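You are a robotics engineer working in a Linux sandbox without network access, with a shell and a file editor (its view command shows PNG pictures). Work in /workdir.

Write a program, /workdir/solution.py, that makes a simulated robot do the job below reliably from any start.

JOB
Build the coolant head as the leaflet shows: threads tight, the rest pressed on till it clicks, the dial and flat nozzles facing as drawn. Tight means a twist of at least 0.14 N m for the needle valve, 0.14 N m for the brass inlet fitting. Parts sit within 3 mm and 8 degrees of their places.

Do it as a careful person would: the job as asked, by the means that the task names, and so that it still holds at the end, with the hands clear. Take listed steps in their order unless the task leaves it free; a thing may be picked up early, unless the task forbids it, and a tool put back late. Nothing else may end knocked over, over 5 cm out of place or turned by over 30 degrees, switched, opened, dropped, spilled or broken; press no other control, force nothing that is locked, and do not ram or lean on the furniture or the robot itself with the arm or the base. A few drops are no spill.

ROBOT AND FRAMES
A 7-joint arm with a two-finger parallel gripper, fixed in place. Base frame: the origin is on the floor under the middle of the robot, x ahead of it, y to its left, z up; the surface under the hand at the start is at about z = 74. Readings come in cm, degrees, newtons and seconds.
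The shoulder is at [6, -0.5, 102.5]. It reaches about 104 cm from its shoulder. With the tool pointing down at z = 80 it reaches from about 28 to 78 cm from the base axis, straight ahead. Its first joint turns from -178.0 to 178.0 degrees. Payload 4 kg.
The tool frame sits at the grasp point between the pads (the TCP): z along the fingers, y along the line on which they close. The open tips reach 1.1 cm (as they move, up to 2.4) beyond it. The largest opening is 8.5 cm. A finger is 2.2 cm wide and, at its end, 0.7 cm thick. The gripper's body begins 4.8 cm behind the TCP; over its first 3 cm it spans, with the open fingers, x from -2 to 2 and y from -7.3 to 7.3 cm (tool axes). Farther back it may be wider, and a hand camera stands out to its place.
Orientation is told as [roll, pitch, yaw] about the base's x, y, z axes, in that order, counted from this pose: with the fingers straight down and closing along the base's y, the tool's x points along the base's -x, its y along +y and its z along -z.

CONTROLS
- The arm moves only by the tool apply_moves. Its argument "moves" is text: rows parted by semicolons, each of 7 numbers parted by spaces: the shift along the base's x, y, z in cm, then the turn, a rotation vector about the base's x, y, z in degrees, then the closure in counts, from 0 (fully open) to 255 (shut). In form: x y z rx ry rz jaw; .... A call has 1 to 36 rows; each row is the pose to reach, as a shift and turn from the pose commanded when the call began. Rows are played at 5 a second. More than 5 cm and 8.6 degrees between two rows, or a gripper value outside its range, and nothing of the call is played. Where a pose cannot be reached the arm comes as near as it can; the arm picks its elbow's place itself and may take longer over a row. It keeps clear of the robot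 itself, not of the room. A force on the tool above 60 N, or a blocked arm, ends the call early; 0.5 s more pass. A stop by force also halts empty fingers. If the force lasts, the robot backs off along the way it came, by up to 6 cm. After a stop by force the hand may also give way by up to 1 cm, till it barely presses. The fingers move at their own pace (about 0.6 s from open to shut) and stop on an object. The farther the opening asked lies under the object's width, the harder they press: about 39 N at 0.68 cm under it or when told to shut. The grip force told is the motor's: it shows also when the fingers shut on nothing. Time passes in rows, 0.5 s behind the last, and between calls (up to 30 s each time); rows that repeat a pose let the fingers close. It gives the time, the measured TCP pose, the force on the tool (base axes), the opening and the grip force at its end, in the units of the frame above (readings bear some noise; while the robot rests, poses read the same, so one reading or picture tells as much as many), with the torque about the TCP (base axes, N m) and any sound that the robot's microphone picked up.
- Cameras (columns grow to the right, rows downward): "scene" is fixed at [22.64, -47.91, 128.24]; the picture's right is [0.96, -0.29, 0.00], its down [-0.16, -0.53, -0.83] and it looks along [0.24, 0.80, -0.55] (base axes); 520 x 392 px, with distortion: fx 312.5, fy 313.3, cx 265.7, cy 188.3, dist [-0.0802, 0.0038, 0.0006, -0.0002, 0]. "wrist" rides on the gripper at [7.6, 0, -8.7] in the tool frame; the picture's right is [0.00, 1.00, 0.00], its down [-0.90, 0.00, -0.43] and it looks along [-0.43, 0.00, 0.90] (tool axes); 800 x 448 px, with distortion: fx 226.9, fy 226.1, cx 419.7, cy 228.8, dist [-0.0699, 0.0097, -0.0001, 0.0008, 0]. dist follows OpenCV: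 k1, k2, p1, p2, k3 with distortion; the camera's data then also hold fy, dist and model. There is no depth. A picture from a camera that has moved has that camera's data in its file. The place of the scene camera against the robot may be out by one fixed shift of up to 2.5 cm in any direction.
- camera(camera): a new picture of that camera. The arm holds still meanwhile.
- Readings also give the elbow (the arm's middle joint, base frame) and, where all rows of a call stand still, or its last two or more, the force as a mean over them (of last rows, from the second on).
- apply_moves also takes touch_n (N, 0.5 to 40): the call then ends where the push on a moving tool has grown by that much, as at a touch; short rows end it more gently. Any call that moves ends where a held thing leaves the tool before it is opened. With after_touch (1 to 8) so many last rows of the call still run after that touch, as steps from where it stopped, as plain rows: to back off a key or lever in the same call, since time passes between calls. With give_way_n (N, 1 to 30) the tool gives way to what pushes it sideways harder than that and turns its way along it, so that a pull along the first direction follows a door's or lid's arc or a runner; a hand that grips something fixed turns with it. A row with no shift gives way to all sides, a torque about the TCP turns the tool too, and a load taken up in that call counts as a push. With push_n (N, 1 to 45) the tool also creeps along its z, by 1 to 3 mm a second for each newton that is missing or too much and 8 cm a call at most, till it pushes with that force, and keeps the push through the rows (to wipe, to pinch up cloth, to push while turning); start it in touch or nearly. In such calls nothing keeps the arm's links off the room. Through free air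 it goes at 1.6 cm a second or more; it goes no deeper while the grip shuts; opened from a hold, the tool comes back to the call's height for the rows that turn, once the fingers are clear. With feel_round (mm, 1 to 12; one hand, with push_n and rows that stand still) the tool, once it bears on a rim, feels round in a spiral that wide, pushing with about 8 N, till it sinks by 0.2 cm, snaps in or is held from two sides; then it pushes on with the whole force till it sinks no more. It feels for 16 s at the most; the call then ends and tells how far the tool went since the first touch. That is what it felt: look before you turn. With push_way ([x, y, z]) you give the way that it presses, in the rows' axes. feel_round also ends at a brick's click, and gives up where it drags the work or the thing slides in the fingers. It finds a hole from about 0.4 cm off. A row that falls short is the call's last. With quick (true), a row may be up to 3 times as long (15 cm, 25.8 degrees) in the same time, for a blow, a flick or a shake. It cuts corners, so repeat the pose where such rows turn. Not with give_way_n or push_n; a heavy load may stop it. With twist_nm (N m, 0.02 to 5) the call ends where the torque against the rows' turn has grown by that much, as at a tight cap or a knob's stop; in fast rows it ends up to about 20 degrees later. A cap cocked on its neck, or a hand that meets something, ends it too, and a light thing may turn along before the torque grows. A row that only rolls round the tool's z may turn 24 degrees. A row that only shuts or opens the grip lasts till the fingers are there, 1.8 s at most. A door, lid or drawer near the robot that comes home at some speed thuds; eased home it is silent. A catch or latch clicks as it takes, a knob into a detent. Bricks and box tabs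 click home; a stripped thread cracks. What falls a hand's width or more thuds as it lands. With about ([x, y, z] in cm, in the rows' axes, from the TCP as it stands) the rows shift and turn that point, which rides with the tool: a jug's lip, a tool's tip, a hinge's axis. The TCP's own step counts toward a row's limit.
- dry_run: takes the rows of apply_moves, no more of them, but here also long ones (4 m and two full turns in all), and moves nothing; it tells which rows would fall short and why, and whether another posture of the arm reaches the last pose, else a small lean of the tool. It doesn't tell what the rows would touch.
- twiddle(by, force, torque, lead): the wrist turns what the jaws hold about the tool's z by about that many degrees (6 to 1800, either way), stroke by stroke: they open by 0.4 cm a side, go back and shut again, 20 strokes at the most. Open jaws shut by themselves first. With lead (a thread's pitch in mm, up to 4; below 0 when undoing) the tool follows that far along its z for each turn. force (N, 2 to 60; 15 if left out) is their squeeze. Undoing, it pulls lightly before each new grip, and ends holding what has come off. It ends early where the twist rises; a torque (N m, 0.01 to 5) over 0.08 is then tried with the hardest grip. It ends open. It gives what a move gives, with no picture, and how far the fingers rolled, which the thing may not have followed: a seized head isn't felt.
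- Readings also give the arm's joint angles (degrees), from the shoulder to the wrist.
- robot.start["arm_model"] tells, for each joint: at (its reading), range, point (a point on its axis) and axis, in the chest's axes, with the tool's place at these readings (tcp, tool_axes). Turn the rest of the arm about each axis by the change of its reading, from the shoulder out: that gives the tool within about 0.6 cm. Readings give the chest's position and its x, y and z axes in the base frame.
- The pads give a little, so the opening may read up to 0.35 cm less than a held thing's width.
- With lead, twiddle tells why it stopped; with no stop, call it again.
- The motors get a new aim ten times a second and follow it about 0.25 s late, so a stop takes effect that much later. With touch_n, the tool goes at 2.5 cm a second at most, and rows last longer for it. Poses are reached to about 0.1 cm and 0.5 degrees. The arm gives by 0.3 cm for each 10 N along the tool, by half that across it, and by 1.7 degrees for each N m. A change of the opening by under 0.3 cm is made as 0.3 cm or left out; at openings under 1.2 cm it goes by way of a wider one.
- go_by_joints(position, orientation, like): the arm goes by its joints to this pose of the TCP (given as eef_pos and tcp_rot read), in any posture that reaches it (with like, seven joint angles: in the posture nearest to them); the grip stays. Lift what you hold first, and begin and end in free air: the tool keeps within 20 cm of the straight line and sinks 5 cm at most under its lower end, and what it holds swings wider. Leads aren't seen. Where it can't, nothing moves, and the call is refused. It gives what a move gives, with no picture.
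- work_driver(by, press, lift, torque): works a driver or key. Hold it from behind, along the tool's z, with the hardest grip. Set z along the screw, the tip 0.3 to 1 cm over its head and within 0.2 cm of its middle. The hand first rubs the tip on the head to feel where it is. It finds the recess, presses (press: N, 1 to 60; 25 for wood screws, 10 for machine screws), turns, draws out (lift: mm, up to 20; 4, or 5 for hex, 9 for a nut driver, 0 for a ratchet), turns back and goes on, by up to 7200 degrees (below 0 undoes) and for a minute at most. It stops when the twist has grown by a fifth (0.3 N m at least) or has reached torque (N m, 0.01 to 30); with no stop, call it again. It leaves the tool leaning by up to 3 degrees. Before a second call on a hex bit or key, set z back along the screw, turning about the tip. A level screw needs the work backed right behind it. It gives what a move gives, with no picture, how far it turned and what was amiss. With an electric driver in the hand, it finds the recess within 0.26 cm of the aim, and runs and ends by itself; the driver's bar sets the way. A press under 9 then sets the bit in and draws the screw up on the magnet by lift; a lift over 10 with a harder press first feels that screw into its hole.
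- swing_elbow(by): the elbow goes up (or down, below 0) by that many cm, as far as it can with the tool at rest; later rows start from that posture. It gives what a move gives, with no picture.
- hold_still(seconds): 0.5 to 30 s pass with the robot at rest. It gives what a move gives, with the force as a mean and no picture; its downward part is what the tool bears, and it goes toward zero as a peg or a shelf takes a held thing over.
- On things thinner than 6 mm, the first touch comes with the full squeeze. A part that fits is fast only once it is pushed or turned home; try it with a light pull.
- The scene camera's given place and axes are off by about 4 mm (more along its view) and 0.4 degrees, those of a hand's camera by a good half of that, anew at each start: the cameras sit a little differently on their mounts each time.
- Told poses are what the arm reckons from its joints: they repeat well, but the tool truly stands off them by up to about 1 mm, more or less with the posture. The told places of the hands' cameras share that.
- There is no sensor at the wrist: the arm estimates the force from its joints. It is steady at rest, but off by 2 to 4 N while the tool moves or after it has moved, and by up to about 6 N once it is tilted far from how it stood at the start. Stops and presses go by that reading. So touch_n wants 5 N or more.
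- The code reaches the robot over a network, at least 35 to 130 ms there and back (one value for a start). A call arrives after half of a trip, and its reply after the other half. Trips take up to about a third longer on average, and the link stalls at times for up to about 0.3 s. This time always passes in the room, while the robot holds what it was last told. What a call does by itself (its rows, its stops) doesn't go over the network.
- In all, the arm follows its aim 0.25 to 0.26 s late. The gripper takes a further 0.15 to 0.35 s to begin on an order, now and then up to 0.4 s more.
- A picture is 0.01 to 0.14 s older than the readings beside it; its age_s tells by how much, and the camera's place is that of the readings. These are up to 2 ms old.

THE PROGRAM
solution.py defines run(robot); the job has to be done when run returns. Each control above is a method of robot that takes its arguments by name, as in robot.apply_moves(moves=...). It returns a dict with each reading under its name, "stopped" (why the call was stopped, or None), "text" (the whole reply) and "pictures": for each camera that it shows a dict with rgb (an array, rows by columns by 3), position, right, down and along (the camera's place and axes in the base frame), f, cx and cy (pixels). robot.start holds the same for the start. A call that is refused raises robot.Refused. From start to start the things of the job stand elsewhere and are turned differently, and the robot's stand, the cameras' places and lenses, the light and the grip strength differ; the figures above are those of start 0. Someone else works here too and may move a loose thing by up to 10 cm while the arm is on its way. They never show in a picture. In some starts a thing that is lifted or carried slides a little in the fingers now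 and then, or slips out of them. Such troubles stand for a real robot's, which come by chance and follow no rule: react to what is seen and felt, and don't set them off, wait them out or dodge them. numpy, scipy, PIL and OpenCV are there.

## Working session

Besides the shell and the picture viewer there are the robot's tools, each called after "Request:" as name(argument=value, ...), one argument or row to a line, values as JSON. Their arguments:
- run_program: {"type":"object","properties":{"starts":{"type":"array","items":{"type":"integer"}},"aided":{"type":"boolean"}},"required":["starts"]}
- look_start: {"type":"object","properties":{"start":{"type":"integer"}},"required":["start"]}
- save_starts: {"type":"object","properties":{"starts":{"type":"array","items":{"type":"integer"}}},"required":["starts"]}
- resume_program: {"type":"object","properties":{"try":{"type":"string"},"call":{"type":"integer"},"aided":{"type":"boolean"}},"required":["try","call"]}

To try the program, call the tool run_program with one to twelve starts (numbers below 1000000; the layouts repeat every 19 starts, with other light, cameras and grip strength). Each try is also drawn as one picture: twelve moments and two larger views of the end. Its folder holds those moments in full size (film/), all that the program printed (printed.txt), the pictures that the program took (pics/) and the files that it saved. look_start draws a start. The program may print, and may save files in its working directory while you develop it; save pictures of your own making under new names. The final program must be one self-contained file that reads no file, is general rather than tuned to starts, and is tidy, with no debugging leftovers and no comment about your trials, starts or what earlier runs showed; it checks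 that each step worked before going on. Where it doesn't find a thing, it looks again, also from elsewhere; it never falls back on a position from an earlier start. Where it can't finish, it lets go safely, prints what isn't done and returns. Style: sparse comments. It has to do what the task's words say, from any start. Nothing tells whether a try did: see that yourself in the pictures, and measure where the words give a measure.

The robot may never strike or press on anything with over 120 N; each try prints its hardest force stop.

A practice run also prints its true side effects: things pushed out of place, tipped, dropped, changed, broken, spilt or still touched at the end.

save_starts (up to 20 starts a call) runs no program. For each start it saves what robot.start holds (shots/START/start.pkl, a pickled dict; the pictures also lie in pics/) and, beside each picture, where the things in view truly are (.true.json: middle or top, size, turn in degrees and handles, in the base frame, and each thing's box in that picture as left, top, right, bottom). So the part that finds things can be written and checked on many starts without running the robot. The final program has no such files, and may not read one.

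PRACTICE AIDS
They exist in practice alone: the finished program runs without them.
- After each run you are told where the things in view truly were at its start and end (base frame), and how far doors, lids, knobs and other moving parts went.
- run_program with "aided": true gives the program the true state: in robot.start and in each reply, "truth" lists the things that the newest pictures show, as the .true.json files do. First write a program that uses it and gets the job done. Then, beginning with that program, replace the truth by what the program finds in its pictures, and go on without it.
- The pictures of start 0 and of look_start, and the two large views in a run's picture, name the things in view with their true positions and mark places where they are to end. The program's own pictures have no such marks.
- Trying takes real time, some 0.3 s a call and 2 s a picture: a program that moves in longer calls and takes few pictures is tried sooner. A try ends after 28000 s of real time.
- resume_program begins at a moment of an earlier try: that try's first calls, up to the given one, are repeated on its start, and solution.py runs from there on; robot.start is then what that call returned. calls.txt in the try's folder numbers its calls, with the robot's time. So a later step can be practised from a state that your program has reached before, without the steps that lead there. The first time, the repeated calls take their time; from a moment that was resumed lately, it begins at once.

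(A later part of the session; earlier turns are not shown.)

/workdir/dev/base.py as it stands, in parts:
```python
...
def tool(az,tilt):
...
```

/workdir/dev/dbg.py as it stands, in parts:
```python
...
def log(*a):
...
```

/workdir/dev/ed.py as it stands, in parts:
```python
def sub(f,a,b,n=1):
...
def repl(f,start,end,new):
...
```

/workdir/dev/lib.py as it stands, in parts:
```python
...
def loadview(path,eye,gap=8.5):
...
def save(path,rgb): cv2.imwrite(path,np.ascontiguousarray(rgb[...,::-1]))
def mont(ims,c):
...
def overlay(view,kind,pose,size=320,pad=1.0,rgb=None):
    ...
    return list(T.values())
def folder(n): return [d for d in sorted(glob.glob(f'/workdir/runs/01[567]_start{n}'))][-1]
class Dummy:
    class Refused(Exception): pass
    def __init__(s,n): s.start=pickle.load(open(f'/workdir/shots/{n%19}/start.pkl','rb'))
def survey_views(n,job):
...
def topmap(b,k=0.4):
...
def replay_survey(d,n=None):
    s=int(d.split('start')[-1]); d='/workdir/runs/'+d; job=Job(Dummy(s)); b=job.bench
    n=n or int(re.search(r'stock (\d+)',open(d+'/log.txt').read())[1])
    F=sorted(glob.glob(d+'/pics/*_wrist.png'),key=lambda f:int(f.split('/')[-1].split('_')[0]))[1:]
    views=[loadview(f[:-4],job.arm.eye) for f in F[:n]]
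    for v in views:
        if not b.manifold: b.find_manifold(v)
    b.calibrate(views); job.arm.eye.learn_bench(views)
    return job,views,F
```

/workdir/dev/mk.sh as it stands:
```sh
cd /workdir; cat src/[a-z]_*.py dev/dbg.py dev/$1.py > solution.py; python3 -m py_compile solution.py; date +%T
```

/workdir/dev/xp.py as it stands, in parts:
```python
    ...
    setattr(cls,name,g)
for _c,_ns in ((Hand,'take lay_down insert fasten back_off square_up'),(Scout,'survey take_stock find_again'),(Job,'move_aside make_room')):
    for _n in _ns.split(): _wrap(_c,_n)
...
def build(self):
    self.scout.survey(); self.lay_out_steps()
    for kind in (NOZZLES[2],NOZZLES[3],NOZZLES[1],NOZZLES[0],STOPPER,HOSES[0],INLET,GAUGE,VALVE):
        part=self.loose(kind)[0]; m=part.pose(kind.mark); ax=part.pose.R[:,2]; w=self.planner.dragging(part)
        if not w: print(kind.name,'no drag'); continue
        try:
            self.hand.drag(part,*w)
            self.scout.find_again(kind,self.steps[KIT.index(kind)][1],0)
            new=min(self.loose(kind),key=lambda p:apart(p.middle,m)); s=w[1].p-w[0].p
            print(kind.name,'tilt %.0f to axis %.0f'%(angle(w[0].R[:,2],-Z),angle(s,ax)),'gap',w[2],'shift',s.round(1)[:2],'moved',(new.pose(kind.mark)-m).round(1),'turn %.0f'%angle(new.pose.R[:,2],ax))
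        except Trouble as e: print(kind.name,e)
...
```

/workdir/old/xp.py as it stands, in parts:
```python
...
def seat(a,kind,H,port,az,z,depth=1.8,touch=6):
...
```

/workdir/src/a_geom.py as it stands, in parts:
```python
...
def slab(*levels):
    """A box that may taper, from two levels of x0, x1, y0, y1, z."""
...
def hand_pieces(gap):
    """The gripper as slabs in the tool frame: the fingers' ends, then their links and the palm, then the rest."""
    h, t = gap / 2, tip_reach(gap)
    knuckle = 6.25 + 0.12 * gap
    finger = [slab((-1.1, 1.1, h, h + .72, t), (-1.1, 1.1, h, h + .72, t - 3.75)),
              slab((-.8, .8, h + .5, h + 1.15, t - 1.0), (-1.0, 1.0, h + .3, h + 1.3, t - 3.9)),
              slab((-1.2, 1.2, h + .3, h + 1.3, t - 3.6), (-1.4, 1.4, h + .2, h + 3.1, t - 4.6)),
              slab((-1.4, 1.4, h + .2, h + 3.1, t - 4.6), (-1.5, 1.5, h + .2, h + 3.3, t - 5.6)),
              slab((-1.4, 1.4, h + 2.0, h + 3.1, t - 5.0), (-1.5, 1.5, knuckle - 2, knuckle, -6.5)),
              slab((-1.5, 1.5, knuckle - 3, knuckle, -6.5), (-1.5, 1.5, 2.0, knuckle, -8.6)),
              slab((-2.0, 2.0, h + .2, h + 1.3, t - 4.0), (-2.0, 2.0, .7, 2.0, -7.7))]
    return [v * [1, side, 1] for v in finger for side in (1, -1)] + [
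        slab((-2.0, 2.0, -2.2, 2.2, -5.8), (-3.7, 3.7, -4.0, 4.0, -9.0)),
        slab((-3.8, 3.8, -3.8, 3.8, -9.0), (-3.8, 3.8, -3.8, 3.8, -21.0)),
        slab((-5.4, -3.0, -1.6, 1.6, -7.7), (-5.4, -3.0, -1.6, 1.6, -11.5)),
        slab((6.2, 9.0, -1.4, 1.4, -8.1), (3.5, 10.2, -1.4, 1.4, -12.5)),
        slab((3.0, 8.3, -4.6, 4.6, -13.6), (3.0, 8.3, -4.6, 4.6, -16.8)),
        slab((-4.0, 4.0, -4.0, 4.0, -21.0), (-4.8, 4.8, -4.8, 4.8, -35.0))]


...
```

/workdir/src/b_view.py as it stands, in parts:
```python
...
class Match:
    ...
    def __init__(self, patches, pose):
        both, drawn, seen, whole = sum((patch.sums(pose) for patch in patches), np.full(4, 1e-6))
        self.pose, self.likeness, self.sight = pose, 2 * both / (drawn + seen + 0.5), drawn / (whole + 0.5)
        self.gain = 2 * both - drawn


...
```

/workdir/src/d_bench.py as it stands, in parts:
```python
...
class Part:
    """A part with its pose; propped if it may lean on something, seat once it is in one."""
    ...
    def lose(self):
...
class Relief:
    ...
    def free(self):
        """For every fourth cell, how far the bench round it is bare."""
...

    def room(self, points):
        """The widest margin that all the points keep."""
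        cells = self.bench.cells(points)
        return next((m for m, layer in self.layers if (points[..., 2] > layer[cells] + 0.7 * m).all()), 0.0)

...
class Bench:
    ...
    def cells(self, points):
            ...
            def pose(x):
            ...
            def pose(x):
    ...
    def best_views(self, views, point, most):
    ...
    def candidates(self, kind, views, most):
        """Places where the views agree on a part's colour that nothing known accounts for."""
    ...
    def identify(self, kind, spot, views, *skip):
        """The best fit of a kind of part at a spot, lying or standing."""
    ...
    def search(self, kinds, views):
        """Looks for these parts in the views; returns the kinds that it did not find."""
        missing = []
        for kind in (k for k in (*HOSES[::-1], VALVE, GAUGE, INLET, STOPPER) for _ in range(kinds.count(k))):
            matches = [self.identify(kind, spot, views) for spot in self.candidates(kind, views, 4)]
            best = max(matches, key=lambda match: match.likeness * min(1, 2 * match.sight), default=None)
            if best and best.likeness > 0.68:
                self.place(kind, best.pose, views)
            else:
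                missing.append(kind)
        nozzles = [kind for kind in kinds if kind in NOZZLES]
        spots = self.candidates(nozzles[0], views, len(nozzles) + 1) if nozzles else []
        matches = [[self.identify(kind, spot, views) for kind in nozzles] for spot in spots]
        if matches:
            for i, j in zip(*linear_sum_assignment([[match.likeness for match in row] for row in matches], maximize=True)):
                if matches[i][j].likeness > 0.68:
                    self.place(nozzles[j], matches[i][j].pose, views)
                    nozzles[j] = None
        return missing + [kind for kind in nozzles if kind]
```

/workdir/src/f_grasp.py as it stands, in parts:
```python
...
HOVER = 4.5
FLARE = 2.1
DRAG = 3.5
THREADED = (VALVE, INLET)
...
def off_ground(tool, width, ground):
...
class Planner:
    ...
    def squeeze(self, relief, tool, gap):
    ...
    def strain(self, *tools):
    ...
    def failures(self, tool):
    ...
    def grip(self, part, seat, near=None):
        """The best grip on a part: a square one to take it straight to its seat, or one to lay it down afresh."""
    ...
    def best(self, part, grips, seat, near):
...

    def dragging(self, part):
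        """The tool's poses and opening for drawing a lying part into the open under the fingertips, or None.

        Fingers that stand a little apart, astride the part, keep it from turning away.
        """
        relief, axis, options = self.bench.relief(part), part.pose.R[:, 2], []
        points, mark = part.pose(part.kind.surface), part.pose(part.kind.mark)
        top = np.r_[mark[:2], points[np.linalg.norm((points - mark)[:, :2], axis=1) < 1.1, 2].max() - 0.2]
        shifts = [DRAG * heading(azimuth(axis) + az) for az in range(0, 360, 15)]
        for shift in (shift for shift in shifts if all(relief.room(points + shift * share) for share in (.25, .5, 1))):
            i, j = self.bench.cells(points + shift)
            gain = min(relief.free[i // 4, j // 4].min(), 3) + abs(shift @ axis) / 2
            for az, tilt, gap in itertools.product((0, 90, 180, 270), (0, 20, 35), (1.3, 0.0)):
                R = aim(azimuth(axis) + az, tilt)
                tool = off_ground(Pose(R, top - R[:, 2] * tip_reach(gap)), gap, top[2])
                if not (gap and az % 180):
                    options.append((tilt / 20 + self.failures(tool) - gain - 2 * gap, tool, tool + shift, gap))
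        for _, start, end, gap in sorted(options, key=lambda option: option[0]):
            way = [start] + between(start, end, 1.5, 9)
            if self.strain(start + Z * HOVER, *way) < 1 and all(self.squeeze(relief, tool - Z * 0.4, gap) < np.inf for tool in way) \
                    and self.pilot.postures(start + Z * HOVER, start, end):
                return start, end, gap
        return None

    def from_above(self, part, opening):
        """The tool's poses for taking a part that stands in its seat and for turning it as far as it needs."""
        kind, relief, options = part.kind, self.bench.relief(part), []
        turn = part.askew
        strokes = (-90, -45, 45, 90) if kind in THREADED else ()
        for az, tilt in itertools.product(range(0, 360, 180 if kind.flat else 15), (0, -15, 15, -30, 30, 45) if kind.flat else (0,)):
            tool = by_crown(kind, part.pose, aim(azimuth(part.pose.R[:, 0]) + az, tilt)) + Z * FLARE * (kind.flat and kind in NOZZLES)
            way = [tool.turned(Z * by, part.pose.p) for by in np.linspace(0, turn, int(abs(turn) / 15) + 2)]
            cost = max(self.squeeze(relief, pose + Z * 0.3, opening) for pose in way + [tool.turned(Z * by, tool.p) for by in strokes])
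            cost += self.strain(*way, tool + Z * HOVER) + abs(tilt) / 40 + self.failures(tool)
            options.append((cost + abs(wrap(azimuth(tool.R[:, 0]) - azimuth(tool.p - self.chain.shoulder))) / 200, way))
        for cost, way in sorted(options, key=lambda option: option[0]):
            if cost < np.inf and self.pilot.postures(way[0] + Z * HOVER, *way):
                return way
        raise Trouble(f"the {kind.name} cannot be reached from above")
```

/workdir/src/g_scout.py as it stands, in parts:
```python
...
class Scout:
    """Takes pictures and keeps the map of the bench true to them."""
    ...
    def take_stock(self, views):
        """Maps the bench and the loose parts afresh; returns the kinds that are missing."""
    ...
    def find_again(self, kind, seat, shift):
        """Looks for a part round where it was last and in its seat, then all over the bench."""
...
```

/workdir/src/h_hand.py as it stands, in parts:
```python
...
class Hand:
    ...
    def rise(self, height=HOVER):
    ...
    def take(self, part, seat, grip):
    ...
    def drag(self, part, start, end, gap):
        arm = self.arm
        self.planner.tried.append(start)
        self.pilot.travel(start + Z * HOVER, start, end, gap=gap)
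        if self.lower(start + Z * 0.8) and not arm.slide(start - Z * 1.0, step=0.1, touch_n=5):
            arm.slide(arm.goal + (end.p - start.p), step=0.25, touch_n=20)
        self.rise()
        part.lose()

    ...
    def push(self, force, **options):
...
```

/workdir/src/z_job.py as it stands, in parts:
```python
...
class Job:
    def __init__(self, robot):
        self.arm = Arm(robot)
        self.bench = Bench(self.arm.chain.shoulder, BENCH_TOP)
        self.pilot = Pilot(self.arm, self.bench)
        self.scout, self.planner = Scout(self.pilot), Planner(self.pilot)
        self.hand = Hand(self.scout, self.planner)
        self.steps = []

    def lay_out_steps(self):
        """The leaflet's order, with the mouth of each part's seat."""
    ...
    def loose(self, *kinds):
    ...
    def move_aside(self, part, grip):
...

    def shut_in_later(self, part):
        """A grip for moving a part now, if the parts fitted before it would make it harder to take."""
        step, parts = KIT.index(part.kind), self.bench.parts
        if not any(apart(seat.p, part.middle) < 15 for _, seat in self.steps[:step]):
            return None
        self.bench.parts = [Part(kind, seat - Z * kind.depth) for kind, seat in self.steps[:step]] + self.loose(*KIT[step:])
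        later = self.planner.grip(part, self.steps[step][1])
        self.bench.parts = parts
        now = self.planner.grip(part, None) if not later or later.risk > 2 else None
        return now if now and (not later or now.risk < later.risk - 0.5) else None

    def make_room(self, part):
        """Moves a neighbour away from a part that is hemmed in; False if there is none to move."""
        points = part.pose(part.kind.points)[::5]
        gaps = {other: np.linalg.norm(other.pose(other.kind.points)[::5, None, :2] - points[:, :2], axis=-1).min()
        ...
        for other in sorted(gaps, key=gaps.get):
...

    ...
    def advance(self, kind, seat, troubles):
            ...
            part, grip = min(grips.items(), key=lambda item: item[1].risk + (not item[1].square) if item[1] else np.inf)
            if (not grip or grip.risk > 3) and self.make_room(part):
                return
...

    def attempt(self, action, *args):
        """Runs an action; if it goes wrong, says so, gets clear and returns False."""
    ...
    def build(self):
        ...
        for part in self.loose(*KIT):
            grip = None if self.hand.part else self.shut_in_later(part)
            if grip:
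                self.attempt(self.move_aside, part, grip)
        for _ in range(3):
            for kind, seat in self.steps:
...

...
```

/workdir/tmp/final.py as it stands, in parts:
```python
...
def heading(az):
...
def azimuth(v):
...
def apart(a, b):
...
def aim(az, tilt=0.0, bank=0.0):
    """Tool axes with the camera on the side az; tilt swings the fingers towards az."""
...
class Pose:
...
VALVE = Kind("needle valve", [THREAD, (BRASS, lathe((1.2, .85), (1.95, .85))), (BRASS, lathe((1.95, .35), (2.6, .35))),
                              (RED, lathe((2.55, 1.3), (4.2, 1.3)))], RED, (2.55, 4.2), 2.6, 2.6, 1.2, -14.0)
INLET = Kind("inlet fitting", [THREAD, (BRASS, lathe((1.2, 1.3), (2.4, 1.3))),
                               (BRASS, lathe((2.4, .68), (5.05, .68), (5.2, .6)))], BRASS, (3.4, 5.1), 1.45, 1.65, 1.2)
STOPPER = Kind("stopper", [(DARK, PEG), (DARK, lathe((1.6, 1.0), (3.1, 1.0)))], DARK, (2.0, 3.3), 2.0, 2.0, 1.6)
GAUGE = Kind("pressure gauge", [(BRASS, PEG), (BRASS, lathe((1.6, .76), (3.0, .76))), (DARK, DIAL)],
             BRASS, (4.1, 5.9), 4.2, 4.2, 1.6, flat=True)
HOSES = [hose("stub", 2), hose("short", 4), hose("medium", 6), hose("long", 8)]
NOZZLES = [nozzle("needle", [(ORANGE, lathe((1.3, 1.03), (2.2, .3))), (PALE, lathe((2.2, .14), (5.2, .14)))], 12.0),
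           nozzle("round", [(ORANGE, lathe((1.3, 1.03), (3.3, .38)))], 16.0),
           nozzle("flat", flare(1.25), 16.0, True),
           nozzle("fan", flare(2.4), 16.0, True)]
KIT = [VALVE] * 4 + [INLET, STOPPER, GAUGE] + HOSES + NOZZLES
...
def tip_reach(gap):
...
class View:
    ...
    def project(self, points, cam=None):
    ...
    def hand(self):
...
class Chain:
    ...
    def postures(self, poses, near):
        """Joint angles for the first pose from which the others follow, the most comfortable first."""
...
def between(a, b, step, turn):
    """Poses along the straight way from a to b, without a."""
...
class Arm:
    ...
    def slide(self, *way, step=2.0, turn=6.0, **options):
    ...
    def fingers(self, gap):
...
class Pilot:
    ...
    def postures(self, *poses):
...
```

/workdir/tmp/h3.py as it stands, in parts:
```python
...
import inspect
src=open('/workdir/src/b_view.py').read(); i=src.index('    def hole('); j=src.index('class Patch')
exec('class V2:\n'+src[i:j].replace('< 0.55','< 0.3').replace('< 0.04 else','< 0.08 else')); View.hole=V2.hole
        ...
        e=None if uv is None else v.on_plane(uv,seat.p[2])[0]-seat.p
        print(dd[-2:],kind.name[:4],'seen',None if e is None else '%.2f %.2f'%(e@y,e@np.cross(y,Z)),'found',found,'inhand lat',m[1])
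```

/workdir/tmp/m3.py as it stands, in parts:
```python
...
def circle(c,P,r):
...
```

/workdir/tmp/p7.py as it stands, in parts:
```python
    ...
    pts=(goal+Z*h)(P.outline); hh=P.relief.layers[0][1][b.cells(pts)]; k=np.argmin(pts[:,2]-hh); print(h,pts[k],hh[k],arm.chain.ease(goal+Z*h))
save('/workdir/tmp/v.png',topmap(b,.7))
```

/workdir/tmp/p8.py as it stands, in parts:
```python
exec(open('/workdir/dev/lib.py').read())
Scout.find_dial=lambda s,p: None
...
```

```bash
cd /workdir; grep -n -A14 "find_again stopper" runs/033_start53/log.txt | cut -c1-150; cat > tmp/p10.py <<'EOF'
exec(open('/workdir/dev/lib.py').read())
d='033_start53'
job,views,F=replay_survey(d); b=job.bench; job.scout.take_stock(views); job.lay_out_steps(); pl=job.planner
L=open('/workdir/runs/'+d+'/log.txt').read()
i=L.index('> find_again stopper'); n=L[:i].count(' camera\n')
V=[loadview(f[:-4],job.arm.eye) for f in F[n:n+3]]
b.parts=[p for p in b.parts if p.kind is not STOPPER]
ims=[]
for spot in b.candidates(STOPPER,V,4):
    m=b.identify(STOPPER,spot,V); print(spot,'%.2f %.2f'%(m.likeness,m.sight),m.gain,len(b.best_views(V,spot,3)))
    if m.pose: ims+=[overlay(v,STOPPER,m.pose,200,2) for v in b.best_views(V,spot,3)[:2]]
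save('/workdir/tmp/v.png',mont(ims,8))
EOF
python3 tmp/p10.py
```

```text
148:> find_again stopper   cpu 39
149-   #126 apply 3r [0 0 0 0 0 0 0]  t 288.2 p 32.09 33.89 82.45 q 72 35 29 109 -24 42 -149 F -0.1 -0.8 -1.1 gap 8.51
150-   #127 go_by dq 1 t 291.0 p 32.85 33.75 84.05 q 66 33 23 106 -19 46 -110 F -0.4 -1.4 -0.3 gap 8.51
151-   #128 go_by dq 0 t 293.8 p 34.08 33.42 86.0 q 60 32 18 103 -15 50 -70 F -0.2 -1.0 1.4 gap 8.51
152-   #129 go_by dq 0 t 296.6 p 35.51 32.8 88.13 q 55 30 13 100 -11 53 -29 F -0.6 -1.0 0.4 gap 8.51
153-   #130 go_by dq 1 t 299.4 p 37.22 31.84 90.53 q 49 28 7 97 -6 57 11 F -0.6 -0.2 0.3 gap 8.51
154-   #131 go_by dq 0 t 302.2 p 39.13 30.6 93.05 q 44 26 3 95 -3 60 52 F -1.5 -0.4 1.6 gap 8.51
155-   #132 go_by dq 2 t 305.0 p 41.1 29.08 95.86 q 36 25 -4 92 2 64 92 F -1.3 -0.1 0.3 gap 8.51
156-   #133 camera
157-   #134 go_by dq 0 t 307.5 p 37.63 31.02 95.17 q 41 16 -4 107 1 45 62 F 0.1 -1.3 1.7 gap 8.51
158-   #135 go_by dq 3 t 309.8 p 33.67 31.74 95.33 q 48 8 -1 122 -2 26 33 F 0.8 -1.3 0.4 gap 8.51
159-   #136 go_by dq 5 t 312.1 p 29.46 30.98 96.05 q 53 0 1 138 -4 8 5 F 1.1 -1.6 1.8 gap 8.51
160-   #137 camera
161-   #138 go_by dq 1 t 314.5 p 28.38 35.53 95.31 q 58 8 2 123 -4 26 -26 F -0.4 -1.2 1.8 gap 8.51
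162-   #139 go_by dq 1 t 316.9 p 26.57 39.12 95.17 q 64 16 3 108 -2 45 -59 F 0.8 -0.9 -0.2 gap 8.51
[32.11 33.6  74.99] 0.97 1.00 123.2692995534668 3
[63.31 -9.9  77.39] 0.80 0.30 9.325359390808105 1
[84.91 -0.6  74.99] 0.67 0.98 43.147751854492185 1
[ 66.01 -18.6   74.99] 0.00 0.00 1e-06 0
```

View /workdir/tmp/v.png

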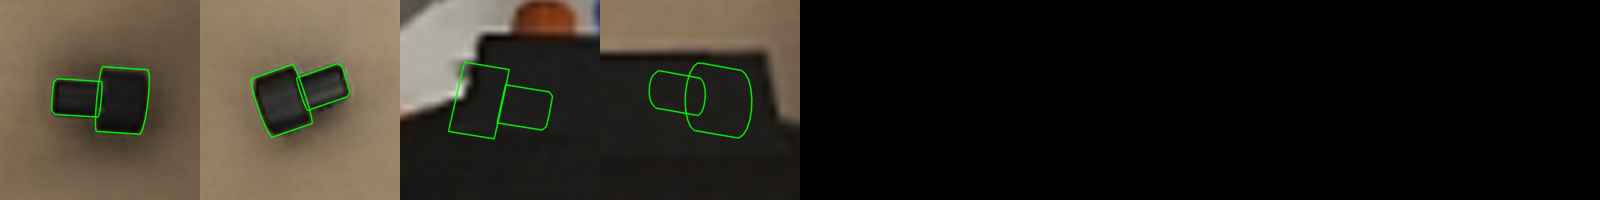

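```bash
cd /workdir; sed -n 163,172p runs/033_start53/log.txt | cut -c1-130; cat >> tmp/p10.py <<'EOF'
ims=[]
for v in V:
    im=v.rgb.copy(); im[v.hand]=im[v.hand]//2+np.array([0,90,0],np.uint8)
    for p in ([65.4,-8.5,77.2],[67,-8.5,77.2]): cv2.circle(im,tuple(int(x) for x in v.project(np.array(p))),9,(255,0,255),1)
    ims.append(cv2.resize(im,None,fx=.66,fy=.66))
save('/workdir/tmp/v.png',mont(ims,3))
EOF
python3 tmp/p10.py
```

```text
   #140 go_by dq 0 t 319.3 p 24.42 41.66 95.76 q 67 24 2 92 -1 63 -93 F 0.4 0.1 0.6 gap 8.51
   #141 camera
   #142 apply 3r [0 0 0 0 0 0 255]  t 322.6 p 24.42 41.66 95.78 q 67 24 1 92 -1 63 -92 F 0.4 -0.0 0.8 gap 0.0
   #143 go_by dq 0 t 325.2 p 49.95 20.77 88.31 q 24 30 -12 102 25 43 -74 F 0.0 -1.5 1.4 gap 0.0
   #144 go_by dq 3 t 327.9 p 56.27 -2.97 83.19 q -18 34 -22 113 48 21 -53 F 0.2 -0.2 0.5 gap 0.0
   #145 apply 8r [-0 0 -3.7 -0 -0 -0 255] {'touch_n': 8} t 330.0 p 56.28 -3.0 79.46 q -11 38 -13 115 53 13 -59 F 0.3 -1.5 3.1 gap 
   #146 apply 18r [0 0 -1.8 0 0 0 255] {'touch_n': 5} t 334.1 p 56.27 -2.98 78.32 q -8 39 -9 116 55 10 -61 F 0.8 -0.4 1.1 gap 0.0 
   #147 apply 14r [-0.63 -3.44 0 0 0 0 255] {'touch_n': 20} t 337.5 p 55.63 -6.4 78.32 q -14 39 -10 116 55 9 -56 F 0.9 0.2 2.0 gap
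   #148 apply 4r [0 0 4.5 0 0 0 255]  t 338.9 p 55.56 -6.42 82.81 q -24 34 -23 114 48 19 -48 F 1.3 -0.4 1.4 gap 0.0
> find_again stub hose   cpu 41
[32.11 33.6  74.99] 0.97 1.00 123.2692995534668 3
[63.31 -9.9  77.39] 0.80 0.30 9.325359390808105 1
[84.91 -0.6  74.99] 0.67 0.98 43.147751854492185 1
[ 66.01 -18.6   74.99] 0.00 0.00 1e-06 0
```

View /workdir/tmp/v.png

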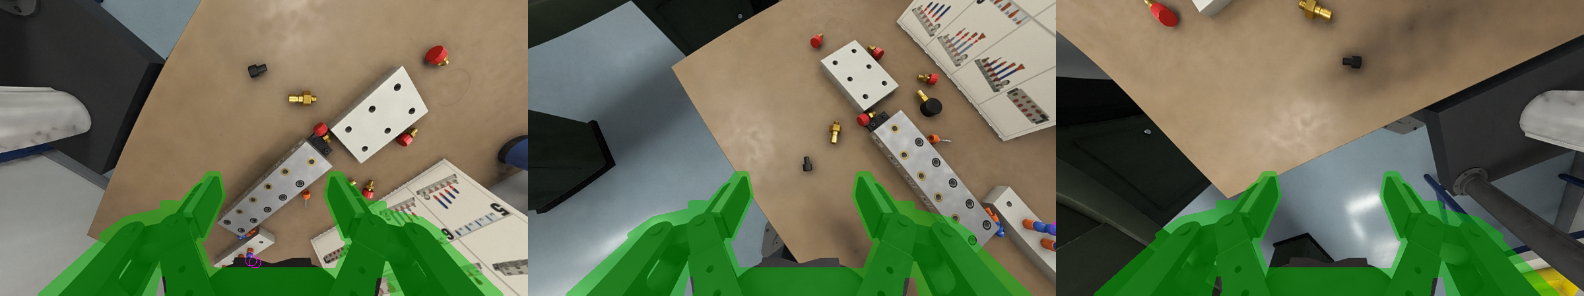

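```bash
cd /workdir; grep -n "^>\|stock" runs/033_start53/log.txt | cut -c1-100 | head -14; grep -A16 "= stock" runs/033_start53/log.txt | grep stopper; cat > tmp/p11.py <<'EOF'
exec(open('/workdir/dev/lib.py').read())
d='033_start53'
job,views,F=replay_survey(d); b=job.bench; job.scout.take_stock(views); job.lay_out_steps(); pl=job.planner
L=open('/workdir/runs/'+d+'/log.txt').read()
for kind in (NOZZLES[2],NOZZLES[3],NOZZLES[1],NOZZLES[0],STOPPER):
    i=L.index('> find_again '+kind.name); n=L[:i].count(' camera\n')
    V=[loadview(f[:-4],job.arm.eye) for f in F[n:n+3]]
    Scout.views_of=lambda s,*a:V
    job.loose(kind)[0].lose(); job.scout.find_again(kind,job.steps[KIT.index(kind)][1],0); print(kind.name,[(p.middle,p.propped) for p in job.loose(kind)])
b.parts=[p for p in b.parts if p.kind is not STOPPER]
for spot in b.candidates(STOPPER,V,6):
    m=b.identify(STOPPER,spot,V); print(spot,'%.2f %.2f'%(m.likeness,m.sight),m.gain,len(b.best_views(V,spot,3)))
v=V[0]; im=v.rgb.copy(); im[v.hand]=im[v.hand]//2+np.array([0,90,0],np.uint8)
print([ (x,z,v.project(v.tool([x,2.2,z])).round()) for x,z in ((2,-5.8),(2,-4.8),(2,-5.3),(2,-5.0))])
save('/workdir/tmp/v.png',cv2.resize(im[350:448,300:540],None,fx=3,fy=3))
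EOF
python3 tmp/p11.py
```

```text
1:> survey cpu 1
44:> take_stock  cpu 7
45:  = stock 14 missing [] table 73.99 
68:> find_again flat nozzle   cpu 34
85:> find_again fan nozzle   cpu 35
108:> find_again round nozzle   cpu 36
127:> find_again needle nozzle   cpu 38
148:> find_again stopper   cpu 39
172:> find_again stub hose   cpu 41
193:> find_again inlet fitting   cpu 43
216:> find_again pressure gauge   cpu 44
240:> find_again needle valve   cpu 47
      stopper [33.82 36.82 74.99]  
flat nozzle [(array([ 43.92, -22.01,  74.82]), np.False_)]
fan nozzle [(array([ 44.34, -11.07,  74.82]), np.False_)]
round nozzle [(array([ 71.91, -19.59,  74.89]), np.False_)]
needle nozzle [(array([60.45, 19.68, 74.73]), np.False_)]
stopper [(array([32.44, 33.96, 74.99]), np.False_)]
[32.11 33.6  74.99] 0.97 1.00 123.2692995534668 3
[63.31 -9.9  77.39] 0.80 0.30 9.325359390808105 1
[84.91 -0.6  74.99] 0.67 0.98 43.147751854492185 1
[ 66.01 -18.6   74.99] 0.00 0.00 1e-06 0
[27.01 76.2  74.99] 0.53 0.99 120.9762964711914 2
[85.21 62.1  74.99] 0.74 0.99 66.4157495961914 1
[(2, -5.8, array([514., 410.])), (2, -4.8, array([500., 366.])), (2, -5.3, array([506., 386.])), (2, -5.0, array([502., 374.]))]
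```

View /workdir/tmp/v.png

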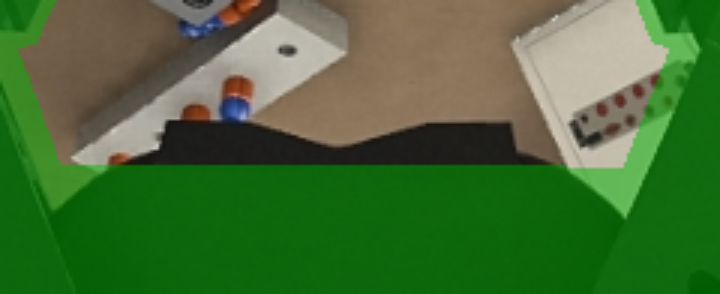

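Request:
save_starts(
  starts=[53,58],
)

```text
shots/53: start.pkl, pics/000_scene.true.json, pics/000_wrist.true.json
shots/58: start.pkl, pics/000_scene.true.json, pics/000_wrist.true.json
```

```bash
cd /workdir; sed -i "s#def __init__(s,n): s.start=pickle.load(open(f'/workdir/shots/{n%19}/start.pkl','rb'))#def __init__(s,n): s.start=pickle.load(open((glob.glob(f'/workdir/shots/{n}/start.pkl')+[f'/workdir/shots/{n%19}/start.pkl'])[0],'rb'))#" dev/lib.py; cat >> tmp/p11.py <<'EOF'
save('/workdir/tmp/v.png',topmap(b,.6))
EOF
python3 tmp/p11.py | tail -9; cat dev/dbg.py | head -40
```

```text
needle nozzle [(array([60.45, 19.68, 74.73]), np.False_)]
stopper [(array([67.29, -8.33, 77.24]), np.True_)]
[32.1  33.61 74.99] 0.97 1.00 123.26374916894531 3
[63.9  -9.29 77.39] 0.98 0.79 21.710064934326173 1
[84.9  -0.59 74.99] 0.66 0.98 43.007824944091794 1
[58.8  -4.19 74.99] 0.91 0.39 33.26496415002441 2
[27.   76.21 74.99] 0.53 0.99 120.96144204003906 2
[ 66.3  -18.29  74.99] 0.00 0.00 1e-06 0
[(2, -5.8, array([514., 410.])), (2, -4.8, array([500., 366.])), (2, -5.3, array([506., 386.])), (2, -5.0, array([502., 374.]))]


np.set_printoptions(precision=2,suppress=True,linewidth=170)
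import time as _time
_KNOWN=('t:','eef_pos','tcp_rot','contact_force','wrist_torque','finger_gap','grasp_force','joint','elbow','chest','mean force')
_LOG=[]
def log(*a):
    _LOG.append(' '.join(str(x) for x in a)); open('log.txt','a').write(_LOG[-1]+'\n')
class Spy:
    def __init__(s,robot): s.r=robot; s.start=robot.start; s.Refused=robot.Refused; s.n=0
    def __getattr__(s,name):
        f=getattr(s.r,name)
        def call(**kw):
            try: o=f(**kw)
            except s.Refused as e:
                s.n+=1; log('   #%d'%s.n,name,'REFUSED',str(e)[:200],np.array(kw.get('position',0)),np.round(kw.get('like',0))); raise
            s.n+=1
            if 'eef_pos' not in o: log('   #%d'%s.n,name); return o
            ex=[l[:110] for l in o['text'].split('\n') if not l.startswith(_KNOWN)]
            arg={k:v for k,v in kw.items() if k not in('moves','position','orientation','like')}
            if 'moves' in kw: r=kw['moves'].split(';'); arg='%dr [%s] %s'%(len(r),' '.join('%g'%round(float(v),2) for v in r[-1].split()),arg or '')
            if 'like' in kw: arg='dq %d'%np.abs(np.array(kw['like'])-o['joint angles']).max()
            log('   #%d'%s.n,name[:5],arg,'t',o['t'],'p',*o['eef_pos'],'q',*[round(v) for v in o['joint angles']],'F',*[round(v,1) for v in o.get('mean force',o['contact_force'])],'gap',o['finger_gap'],*ex)
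            return o
        return call
_ci=Chain.__init__
def _c(self,start,tool):
    _ci(self,start,tool); self.tool=Pose(np.eye(3),np.zeros(3))
    p,R=self.forward(np.radians(start['joint angles'])[None])[:2]
    _ci(self,start,Pose(R[0],p[0]).inv()*tool)
Chain.__init__=_c
```

```bash
cd /workdir; cat > tmp/e.py <<'EOF'
exec(open('/workdir/dev/ed.py').read())
sub('src/a_geom.py','slab((-2.0, 2.0, -2.2, 2.2, -5.8), (-3.7','slab((-2.0, 2.0, -2.2, 2.2, -5.35), (-3.7')
sub('src/b_view.py','''        self.gain = 2 * both - drawn
''','''        self.gain, self.trust = 2 * both - drawn, self.likeness * (1.0 if len(patches) > 1 else 0.85)
''')
sub('src/d_bench.py','''key=lambda match: match.likeness * min(1, 2 * match.sight), default=None)
            if best and best.likeness > 0.68:''','''key=lambda match: match.trust * min(1, 2 * match.sight), default=None)
            if best and best.trust > 0.68:''')
sub('src/h_hand.py','''            arm.slide(arm.goal + (end.p - start.p), step=0.25, touch_n=20)
''','''            self.push(6)
            arm.slide(arm.goal + (end.p - start.p), step=0.18, push_n=6, push_way=[0, 0, -1])
''')
EOF
python3 tmp/e.py; python3 tmp/p11.py | tail -8; cat dev/j1.py dev/e14.py > dev/xp.py; sh dev/mk.sh xp
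```

```text
stopper [(array([32.44, 33.96, 75.  ]), np.False_)]
[32.1  33.61 75.  ] 0.97 1.00 123.43435006005859 3
[27.   76.21 75.  ] 0.53 0.99 120.86827187402343 2
[58.8  -4.19 75.  ] 0.91 0.41 34.03656296594238 2
[50.7  76.21 75.  ] 0.66 1.00 153.31369118554687 1
[46.5  76.21 75.  ] 0.59 1.00 172.38490776879883 2
[85.2  62.11 75.  ] 0.74 0.99 66.74799446923828 1
[(2, -5.8, array([513., 410.])), (2, -4.8, array([500., 366.])), (2, -5.3, array([506., 386.])), (2, -5.0, array([502., 374.]))]
22:28:20
```

Request:
run_program(
  starts=[58,53],
)

```text
start 58: the program ran to its end; ended at 555 s after 238 calls; force stops 0; side effects: none; picture: runs/035_start58/film.png
truly, at the start (base frame, cm): needle valve middle [46.8, 39.7, 75.1], turned -103.0 degrees; needle valve middle [64.5, 63.3, 75.1], turned 110.0 degrees; needle valve middle [45.9, 59.7, 75.1], turned 160.0 degrees; needle valve middle [69.0, 31.7, 75.1], turned -84.0 degrees; brass inlet fitting middle [58.1, 59.7, 75.2], turned 166.0 degrees; black stopper middle [39.7, 31.8, 75.0], turned -163.0 degrees; pressure gauge middle [63.1, 33.3, 75.1], turned -53.0 degrees; stub coolant hose middle [66.8, 11.1, 75.0], turned -20.0 degrees; short coolant hose middle [60.8, -1.0, 79.6], turned -97.0 degrees; medium coolant hose middle [58.9, -15.3, 81.1], turned -97.0 degrees; long coolant hose middle [60.1, -5.8, 82.5], turned -97.0 degrees; needle nozzle middle [69.8, 1.7, 74.7], turned -39.0 degrees; round nozzle middle [44.3, -29.2, 74.9], turned -25.0 degrees; flat nozzle middle [58.2, 25.3, 74.8], turned 29.0 degrees; fan nozzle middle [58.4, -27.9, 74.8], turned 47.0 degrees; hose block middle [60.1, -5.8, 75.2], turned -97.0 degrees
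truly, at the end (base frame, cm): needle valve middle [46.8, 39.7, 75.1], turned -103.0 degrees; needle valve middle [64.7, 63.3, 75.1], turned 67.0 degrees; needle valve middle [45.9, 59.7, 75.1], turned 160.0 degrees; needle valve middle [69.1, 31.7, 75.1], turned -74.0 degrees; brass inlet fitting middle [56.2, 62.1, 75.2], turned 163.0 degrees; black stopper middle [42.3, 32.1, 75.0], turned -73.0 degrees; pressure gauge middle [64.0, 36.4, 75.1], turned -51.0 degrees; stub coolant hose middle [63.8, 12.3, 75.0], turned -103.0 degrees; short coolant hose middle [60.8, -1.0, 79.6], turned -97.0 degrees; medium coolant hose middle [58.9, -15.3, 81.1], turned -97.0 degrees; long coolant hose middle [60.1, -5.8, 82.5], turned -97.0 degrees; needle nozzle middle [72.7, -0.3, 74.7], turned -55.0 degrees; round nozzle middle [44.6, -29.2, 74.8], turned 22.0 degrees; flat nozzle middle [59.3, 24.6, 74.8], turned 34.0 degrees; fan nozzle middle [58.9, -28.3, 74.8], turned 47.0 degrees; hose block middle [60.1, -5.8, 75.2], turned -97.0 degrees
flat nozzle tilt 0 to axis 22 gap 1.3 shift [ 2.3 -2.6] moved [ 0.9 -0.7  0. ] turn 5
fan nozzle tilt 0 to axis 16 gap 1.3 shift [ 2.6 -2.4] moved [ 0.6 -0.4  0. ] turn 0
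round nozzle tilt 0 to axis 16 gap 1.3 shift [ 3.2 -1.5] moved [ 0.3 -0.   0. ] turn 1
needle nozzle tilt 0 to axis 12 gap 1.3 shift [ 2.7 -2.2] moved [ 2.9 -2.   0. ] turn 1
stopper tilt 0 to axis 0 gap 1.3 shift [3.4 1. ] moved [2.6 0.3 0. ] turn 1
stub hose tilt 0 to axis 180 gap 1.3 shift [-3.3  1.2] moved [-3.   1.2  0. ] turn 0
inlet fitting tilt 20 to axis 30 gap 0.0 shift [-2.4  2.5] moved [-2.   2.4  0. ] turn 7
pressure gauge tilt 0 to axis 150 gap 1.3 shift [1.4 3.2] moved [0.8 3.1 0. ] turn 3
needle valve tilt 35 to axis 166 gap 1.3 shift [1.  3.3] moved [ 0.2 -0.1  0. ] turn 2
not done: needle valve, needle valve, needle valve, needle valve, inlet fitting, stopper, pressure gauge, stub hose, short hose, medium hose, long hose, needle nozzle, round nozzle, flat nozzle, fan nozzle

start 53: the program ran to its end; ended at 543 s after 236 calls; force stops 0; side effects: none; picture: runs/035_start53/film.png
truly, at the start (base frame, cm): needle valve middle [54.1, 57.9, 75.1], turned 64.0 degrees; needle valve middle [69.2, 32.8, 75.1], turned 85.0 degrees; needle valve middle [49.7, 34.0, 75.3], turned -96.0 degrees; needle valve middle [63.5, 46.5, 75.1], turned 124.0 degrees; brass inlet fitting middle [41.4, 35.7, 75.2], turned -138.0 degrees; black stopper middle [33.7, 36.7, 75.0], turned 60.0 degrees; pressure gauge middle [64.4, 28.1, 75.1], turned -4.0 degrees; stub coolant hose middle [57.3, -1.4, 75.0], turned -102.0 degrees; short coolant hose middle [62.0, -5.2, 79.6], turned -90.0 degrees; medium coolant hose middle [62.0, -19.6, 81.1], turned -90.0 degrees; long coolant hose middle [62.0, -10.0, 82.5], turned -90.0 degrees; needle nozzle middle [60.3, 19.2, 74.7], turned -42.0 degrees; round nozzle middle [71.6, -19.8, 74.9],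 turned -46.0 degrees; flat nozzle middle [43.7, -22.2, 74.8], turned 142.0 degrees; fan nozzle middle [44.3, -11.0, 74.8], turned -32.0 degrees; valve block middle [55.0, 43.4, 75.2], turned -91.0 degrees
truly, at the end (base frame, cm): needle valve middle [52.0, 56.8, 76.1], turned -165.0 degrees; needle valve middle [69.2, 32.8, 75.1], turned 85.0 degrees; needle valve middle [49.7, 34.0, 75.3], turned -96.0 degrees; needle valve middle [63.5, 46.5, 75.1], turned 124.0 degrees; brass inlet fitting middle [38.8, 33.3, 75.2], turned -137.0 degrees; black stopper middle [32.2, 33.9, 75.0], turned 150.0 degrees; pressure gauge middle [65.3, 40.2, 75.1], turned -17.0 degrees; stub coolant hose middle [56.8, -1.7, 75.0], turned -176.0 degrees; short coolant hose middle [62.0, -5.2, 79.6], turned -90.0 degrees; medium coolant hose middle [62.0, -19.6, 81.1], turned -90.0 degrees; long coolant hose middle [62.0, -10.0, 82.5], turned -90.0 degrees; needle nozzle middle [60.9, 19.7, 74.7], turned 33.0 degrees; round nozzle middle [72.0, -19.9, 74.8], turned -4.0 degrees; flat nozzle middle [46.0, -19.4, 74.8], turned 146.0 degrees; fan nozzle middle [46.0, -8.5, 74.8], turned -32.0 degrees; hose block middle [62.0, -10.0, 75.2], turned -90.0 degrees
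flat nozzle tilt 0 to axis 16 gap 1.3 shift [2.1 2.8] moved [2.3 2.8 0. ] turn 4
fan nozzle tilt 0 to axis 164 gap 1.3 shift [1.9 3. ] moved [1.6 2.4 0. ] turn 0
round nozzle tilt 0 to axis 16 gap 1.3 shift [ 2.4 -2.5] moved [ 0.3 -0.1  0. ] turn 3
needle nozzle tilt 0 to axis 12 gap 1.3 shift [ 2.6 -2.3] moved [0.7 0.6 0. ] turn 7
stopper tilt 0 to axis 0 gap 1.3 shift [-1.8 -3. ] moved [-1.5 -2.7  0. ] turn 1
stub hose tilt 20 to axis 0 gap 0.0 shift [-0.7 -3.4] moved [-0.2 -0.3  0. ] turn 9
inlet fitting tilt 0 to axis 0 gap 1.3 shift [-2.6 -2.4] moved [-2.6 -2.4  0. ] turn 1
pressure gauge tilt 0 to axis 30 gap 1.3 shift [ 1.6 -3.1] moved [ 1.4 12.   0. ] turn 15
needle valve tilt 20 to axis 14 gap 1.3 shift [-3.2 -1.5] moved [-1.  -0.4 -0.6] turn 104
not done: needle valve, needle valve, needle valve, needle valve, inlet fitting, stopper, pressure gauge, stub hose, short hose, medium hose, long hose, needle nozzle, round nozzle, flat nozzle, fan nozzle
```

```bash
cd /workdir; cat > tmp/e.py <<'EOF'
exec(open('/workdir/dev/ed.py').read())
repl('src/f_grasp.py','    def dragging(self','    def from_above(self','''    def dragging(self, part):
        """The tool's poses and opening for drawing a lying part into the open under the fingertips, or None.

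        Fingers that stand a little apart, astride the part, keep it from turning away.
        """
        relief, axis, options = self.bench.relief(part), part.pose.R[:, 2], []
        points, middle = part.pose(part.kind.surface), np.clip(part.kind.mark[2], *part.kind.zone)
        shifts = [DRAG * heading(azimuth(axis) + az) for az in range(0, 360, 15)]
        for shift in (shift for shift in shifts if all(relief.room(points + shift * share) for share in (.25, .5, 1))):
            gain = min(relief.bare_round(points + shift), 3) + abs(shift @ axis) / 2
            for off, az, tilt, gap in itertools.product((-.4, 0, .4), (0, 90, 180, 270), (0, 20, 35), (1.6, 1.2, 0.0)):
                R, spot = aim(azimuth(axis) + az, tilt), part.pose(Z * (middle + off))
                top = points[np.linalg.norm((points - spot)[:, :2], axis=1) < 1.1, 2].max() - gap / 5 - 0.2
                tool = off_ground(Pose(R, np.r_[spot[:2], top] - R[:, 2] * tip_reach(gap)), gap, top)
                if not (gap and az % 180):
                    options.append((tilt / 20 + off + self.failures(tool) - gain - 2 * gap, tool, tool + shift, gap))
        for _, start, end, gap in sorted(options, key=lambda option: option[0])[:600]:
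            way = [start] + between(start, end, 1.5, 9)
            if all(self.squeeze(relief, tool - Z * 0.3, gap) < np.inf for tool in way) and self.strain(start + Z * HOVER, *way) < 1 \\
                    and self.pilot.postures(start + Z * HOVER, start, end):
                return start, end, gap
        return None

''')
sub('src/f_grasp.py','DRAG = 3.5','DRAG = 3.0')
sub('src/d_bench.py','''    def room(self, points):''','''    def bare_round(self, points):
        i, j = self.bench.cells(points)
        return self.free[i // 4, j // 4].min()

    def room(self, points):''')
sub('src/h_hand.py','''push_way=[0, 0, -1])
        self.rise()
        part.lose()''','''push_way=[0, 0, -1])
            arm.fingers(gap and gap + 0.6)
        self.rise()
        part.lose()''')
repl('src/z_job.py','    def shut_in_later(self','    def make_room(self','''    def drag_out(self, part, grip):
        """Drags a part away from what it lies against if it offers no fair grip; False if that is not done."""
        kind = part.kind
        if grip and grip.risk < (1.6 if kind in NOZZLES else 3) or not part.lying or self.dragged.count(kind) > 3:
            return False
        way = self.bench.relief(part).bare_round(part.pose(kind.points)) < 2 and self.planner.dragging(part)
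        if way:
            self.dragged.append(kind)
            self.hand.drag(part, *way)
            self.scout.find_again(kind, self.steps[KIT.index(kind)][1], 0)
        return bool(way)

    def forestall(self, part):
        """Moves a part now if the parts fitted before it would make it harder to take."""
        step, parts = KIT.index(part.kind), self.bench.parts
        if not any(apart(seat.p, part.middle) < 15 for _, seat in self.steps[:step]):
            return
        self.bench.parts = [Part(kind, seat - Z * kind.depth) for kind, seat in self.steps[:step]] + self.loose(*KIT[step:])
        later = self.planner.grip(part, self.steps[step][1])
        self.bench.parts = parts
        if not later or later.risk > 1.6:
            now = self.planner.grip(part, None)
            if not self.drag_out(part, now) and now and (not later or now.risk < later.risk - 0.5):
                self.move_aside(part, now)

''')
sub('src/z_job.py','self.steps = []','self.steps, self.dragged = [], []')
sub('src/z_job.py','''            grip = None if self.hand.part else self.shut_in_later(part)
            if grip:
                self.attempt(self.move_aside, part, grip)
''','''            if part in self.bench.parts and not self.hand.part:
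                self.attempt(self.forestall, part)
''')
sub('src/z_job.py','''            if (not grip or grip.risk > 3) and self.make_room(part):''','''            if (not grip or grip.risk > 3) and self.make_room(part) or self.drag_out(part, grip):''')
sub('dev/e14.py',',STOPPER,HOSES[0],INLET,GAUGE,VALVE)',',STOPPER,INLET)')
sub('dev/j1.py',"'take lay_down","'drag take lay_down")
EOF
python3 tmp/e.py; cat dev/j1.py dev/e14.py > dev/xp.py; sh dev/mk.sh xp
```

```text
22:37:18
```

Request:
run_program(
  starts=[58,53],
)

```text
start 58: the program ran to its end; ended at 401 s after 176 calls; force stops 0; side effects: none; picture: runs/036_start58/film.png
truly, at the start (base frame, cm): needle valve middle [46.8, 39.7, 75.1], turned -103.0 degrees; needle valve middle [64.5, 63.3, 75.1], turned 110.0 degrees; needle valve middle [45.9, 59.7, 75.1], turned 160.0 degrees; needle valve middle [69.0, 31.7, 75.1], turned -84.0 degrees; brass inlet fitting middle [58.1, 59.7, 75.2], turned 166.0 degrees; black stopper middle [39.7, 31.8, 75.0], turned -163.0 degrees; pressure gauge middle [63.1, 33.3, 75.1], turned -53.0 degrees; stub coolant hose middle [66.8, 11.1, 75.0], turned -20.0 degrees; short coolant hose middle [60.8, -1.0, 79.6], turned -97.0 degrees; medium coolant hose middle [58.9, -15.3, 81.1], turned -97.0 degrees; long coolant hose middle [60.1, -5.8, 82.5], turned -97.0 degrees; needle nozzle middle [69.8, 1.7, 74.7], turned -39.0 degrees; round nozzle middle [44.3, -29.2, 74.9], turned -25.0 degrees; flat nozzle middle [58.2, 25.3, 74.8], turned 29.0 degrees; fan nozzle middle [58.4, -27.9, 74.8], turned 47.0 degrees; hose block middle [60.1, -5.8, 75.2], turned -97.0 degrees
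truly, at the end (base frame, cm): needle valve middle [46.8, 39.7, 75.1], turned -103.0 degrees; needle valve middle [64.5, 63.3, 75.1], turned 110.0 degrees; needle valve middle [45.9, 59.7, 75.1], turned 160.0 degrees; needle valve middle [69.0, 31.7, 75.1], turned -84.0 degrees; brass inlet fitting middle [56.2, 69.5, 75.2], turned 157.0 degrees; black stopper middle [42.2, 32.7, 75.0], turned -73.0 degrees; pressure gauge middle [63.1, 33.3, 75.1], turned -53.0 degrees; stub coolant hose middle [66.8, 11.1, 75.0], turned -20.0 degrees; short coolant hose middle [60.8, -1.0, 79.6], turned -97.0 degrees; medium coolant hose middle [58.9, -15.3, 81.1], turned -97.0 degrees; long coolant hose middle [60.1, -5.8, 82.5], turned -97.0 degrees; needle nozzle middle [70.8, 1.1, 74.7], turned -92.0 degrees; round nozzle middle [44.7, -29.3, 74.8], turned -71.0 degrees; flat nozzle middle [59.7, 24.3, 74.8], turned 27.0 degrees; fan nozzle middle [60.2, -29.5, 74.8], turned 47.0 degrees; hose block middle [60.1, -5.8, 75.2], turned -97.0 degrees
flat nozzle tilt 0 to axis 22 gap 1.6 shift [ 2.  -2.2] moved [ 1.5 -1.   0. ] turn 1
fan nozzle tilt 0 to axis 16 gap 1.6 shift [ 2.2 -2. ] moved [ 1.8 -1.6  0. ] turn 0
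round nozzle tilt 0 to axis 16 gap 1.6 shift [ 2.7 -1.3] moved [ 0.4 -0.1  0. ] turn 0
needle nozzle tilt 0 to axis 12 gap 1.6 shift [ 2.3 -1.9] moved [ 1.  -0.7  0. ] turn 2
stopper tilt 0 to axis 0 gap 1.6 shift [2.9 0.9] moved [2.6 0.9 0. ] turn 1
inlet fitting tilt 35 to axis 0 gap 1.6 shift [-2.9  0.8] moved [-2.2  9.6  0. ] turn 3
not done: needle valve, needle valve, needle valve, needle valve, inlet fitting, stopper, pressure gauge, stub hose, short hose, medium hose, long hose, needle nozzle, round nozzle, flat nozzle, fan nozzle

start 53: the program ran to its end; ended at 406 s after 180 calls; force stops 0; side effects: none; picture: runs/036_start53/film.png
truly, at the start (base frame, cm): needle valve middle [54.1, 57.9, 75.1], turned 64.0 degrees; needle valve middle [69.2, 32.8, 75.1], turned 85.0 degrees; needle valve middle [49.7, 34.0, 75.3], turned -96.0 degrees; needle valve middle [63.5, 46.5, 75.1], turned 124.0 degrees; brass inlet fitting middle [41.4, 35.7, 75.2], turned -138.0 degrees; black stopper middle [33.7, 36.7, 75.0], turned 60.0 degrees; pressure gauge middle [64.4, 28.1, 75.1], turned -4.0 degrees; stub coolant hose middle [57.3, -1.4, 75.0], turned -102.0 degrees; short coolant hose middle [62.0, -5.2, 79.6], turned -90.0 degrees; medium coolant hose middle [62.0, -19.6, 81.1], turned -90.0 degrees; long coolant hose middle [62.0, -10.0, 82.5], turned -90.0 degrees; needle nozzle middle [60.3, 19.2, 74.7], turned -42.0 degrees; round nozzle middle [71.6, -19.8, 74.9], turned -46.0 degrees; flat nozzle middle [43.7, -22.2, 74.8], turned 142.0 degrees; fan nozzle middle [44.3, -11.0, 74.8], turned -32.0 degrees; valve block middle [55.0, 43.4, 75.2], turned -91.0 degrees
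truly, at the end (base frame, cm): needle valve middle [54.1, 57.9, 75.1], turned 64.0 degrees; needle valve middle [69.2, 32.8, 75.1], turned 85.0 degrees; needle valve middle [49.7, 34.0, 75.3], turned -96.0 degrees; needle valve middle [63.5, 46.5, 75.1], turned 124.0 degrees; brass inlet fitting middle [39.7, 34.1, 75.2], turned -138.0 degrees; black stopper middle [32.2, 34.4, 75.0], turned 150.0 degrees; pressure gauge middle [64.4, 28.1, 75.1], turned -4.0 degrees; stub coolant hose middle [57.3, -1.4, 75.0], turned -102.0 degrees; short coolant hose middle [62.0, -5.2, 79.6], turned -90.0 degrees; medium coolant hose middle [62.0, -19.6, 81.1], turned -90.0 degrees; long coolant hose middle [62.0, -10.0, 82.5], turned -90.0 degrees; needle nozzle middle [61.6, 18.3, 74.7], turned 12.0 degrees; round nozzle middle [72.2, -20.2, 74.8], turned -90.0 degrees; flat nozzle middle [44.8, -21.3, 74.8], turned 148.0 degrees; fan nozzle middle [43.3, -13.0, 74.8], turned -25.0 degrees; hose block middle [62.0, -10.0, 75.2], turned -90.0 degrees
flat nozzle tilt 0 to axis 16 gap 1.6 shift [1.8 2.4] moved [1.2 0.9 0. ] turn 6
fan nozzle tilt 0 to axis 16 gap 1.6 shift [-1.6 -2.5] moved [-1.1 -2.   0. ] turn 7
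round nozzle tilt 0 to axis 16 gap 1.6 shift [ 2.1 -2.2] moved [ 0.5 -0.4  0. ] turn 3
needle nozzle tilt 0 to axis 12 gap 1.6 shift [ 2.3 -2. ] moved [ 1.3 -0.9  0. ] turn 0
stopper tilt 0 to axis 0 gap 1.6 shift [-1.5 -2.6] moved [-1.5 -2.3  0. ] turn 0
inlet fitting tilt 0 to axis 0 gap 1.6 shift [-2.2 -2. ] moved [-1.8 -1.6  0. ] turn 0
not done: needle valve, needle valve, needle valve, needle valve, inlet fitting, stopper, pressure gauge, stub hose, short hose, medium hose, long hose, needle nozzle, round nozzle, flat nozzle, fan nozzle
```

```bash
cd /workdir; sh dev/mk.sh j1
```

```text
22:42:24
```

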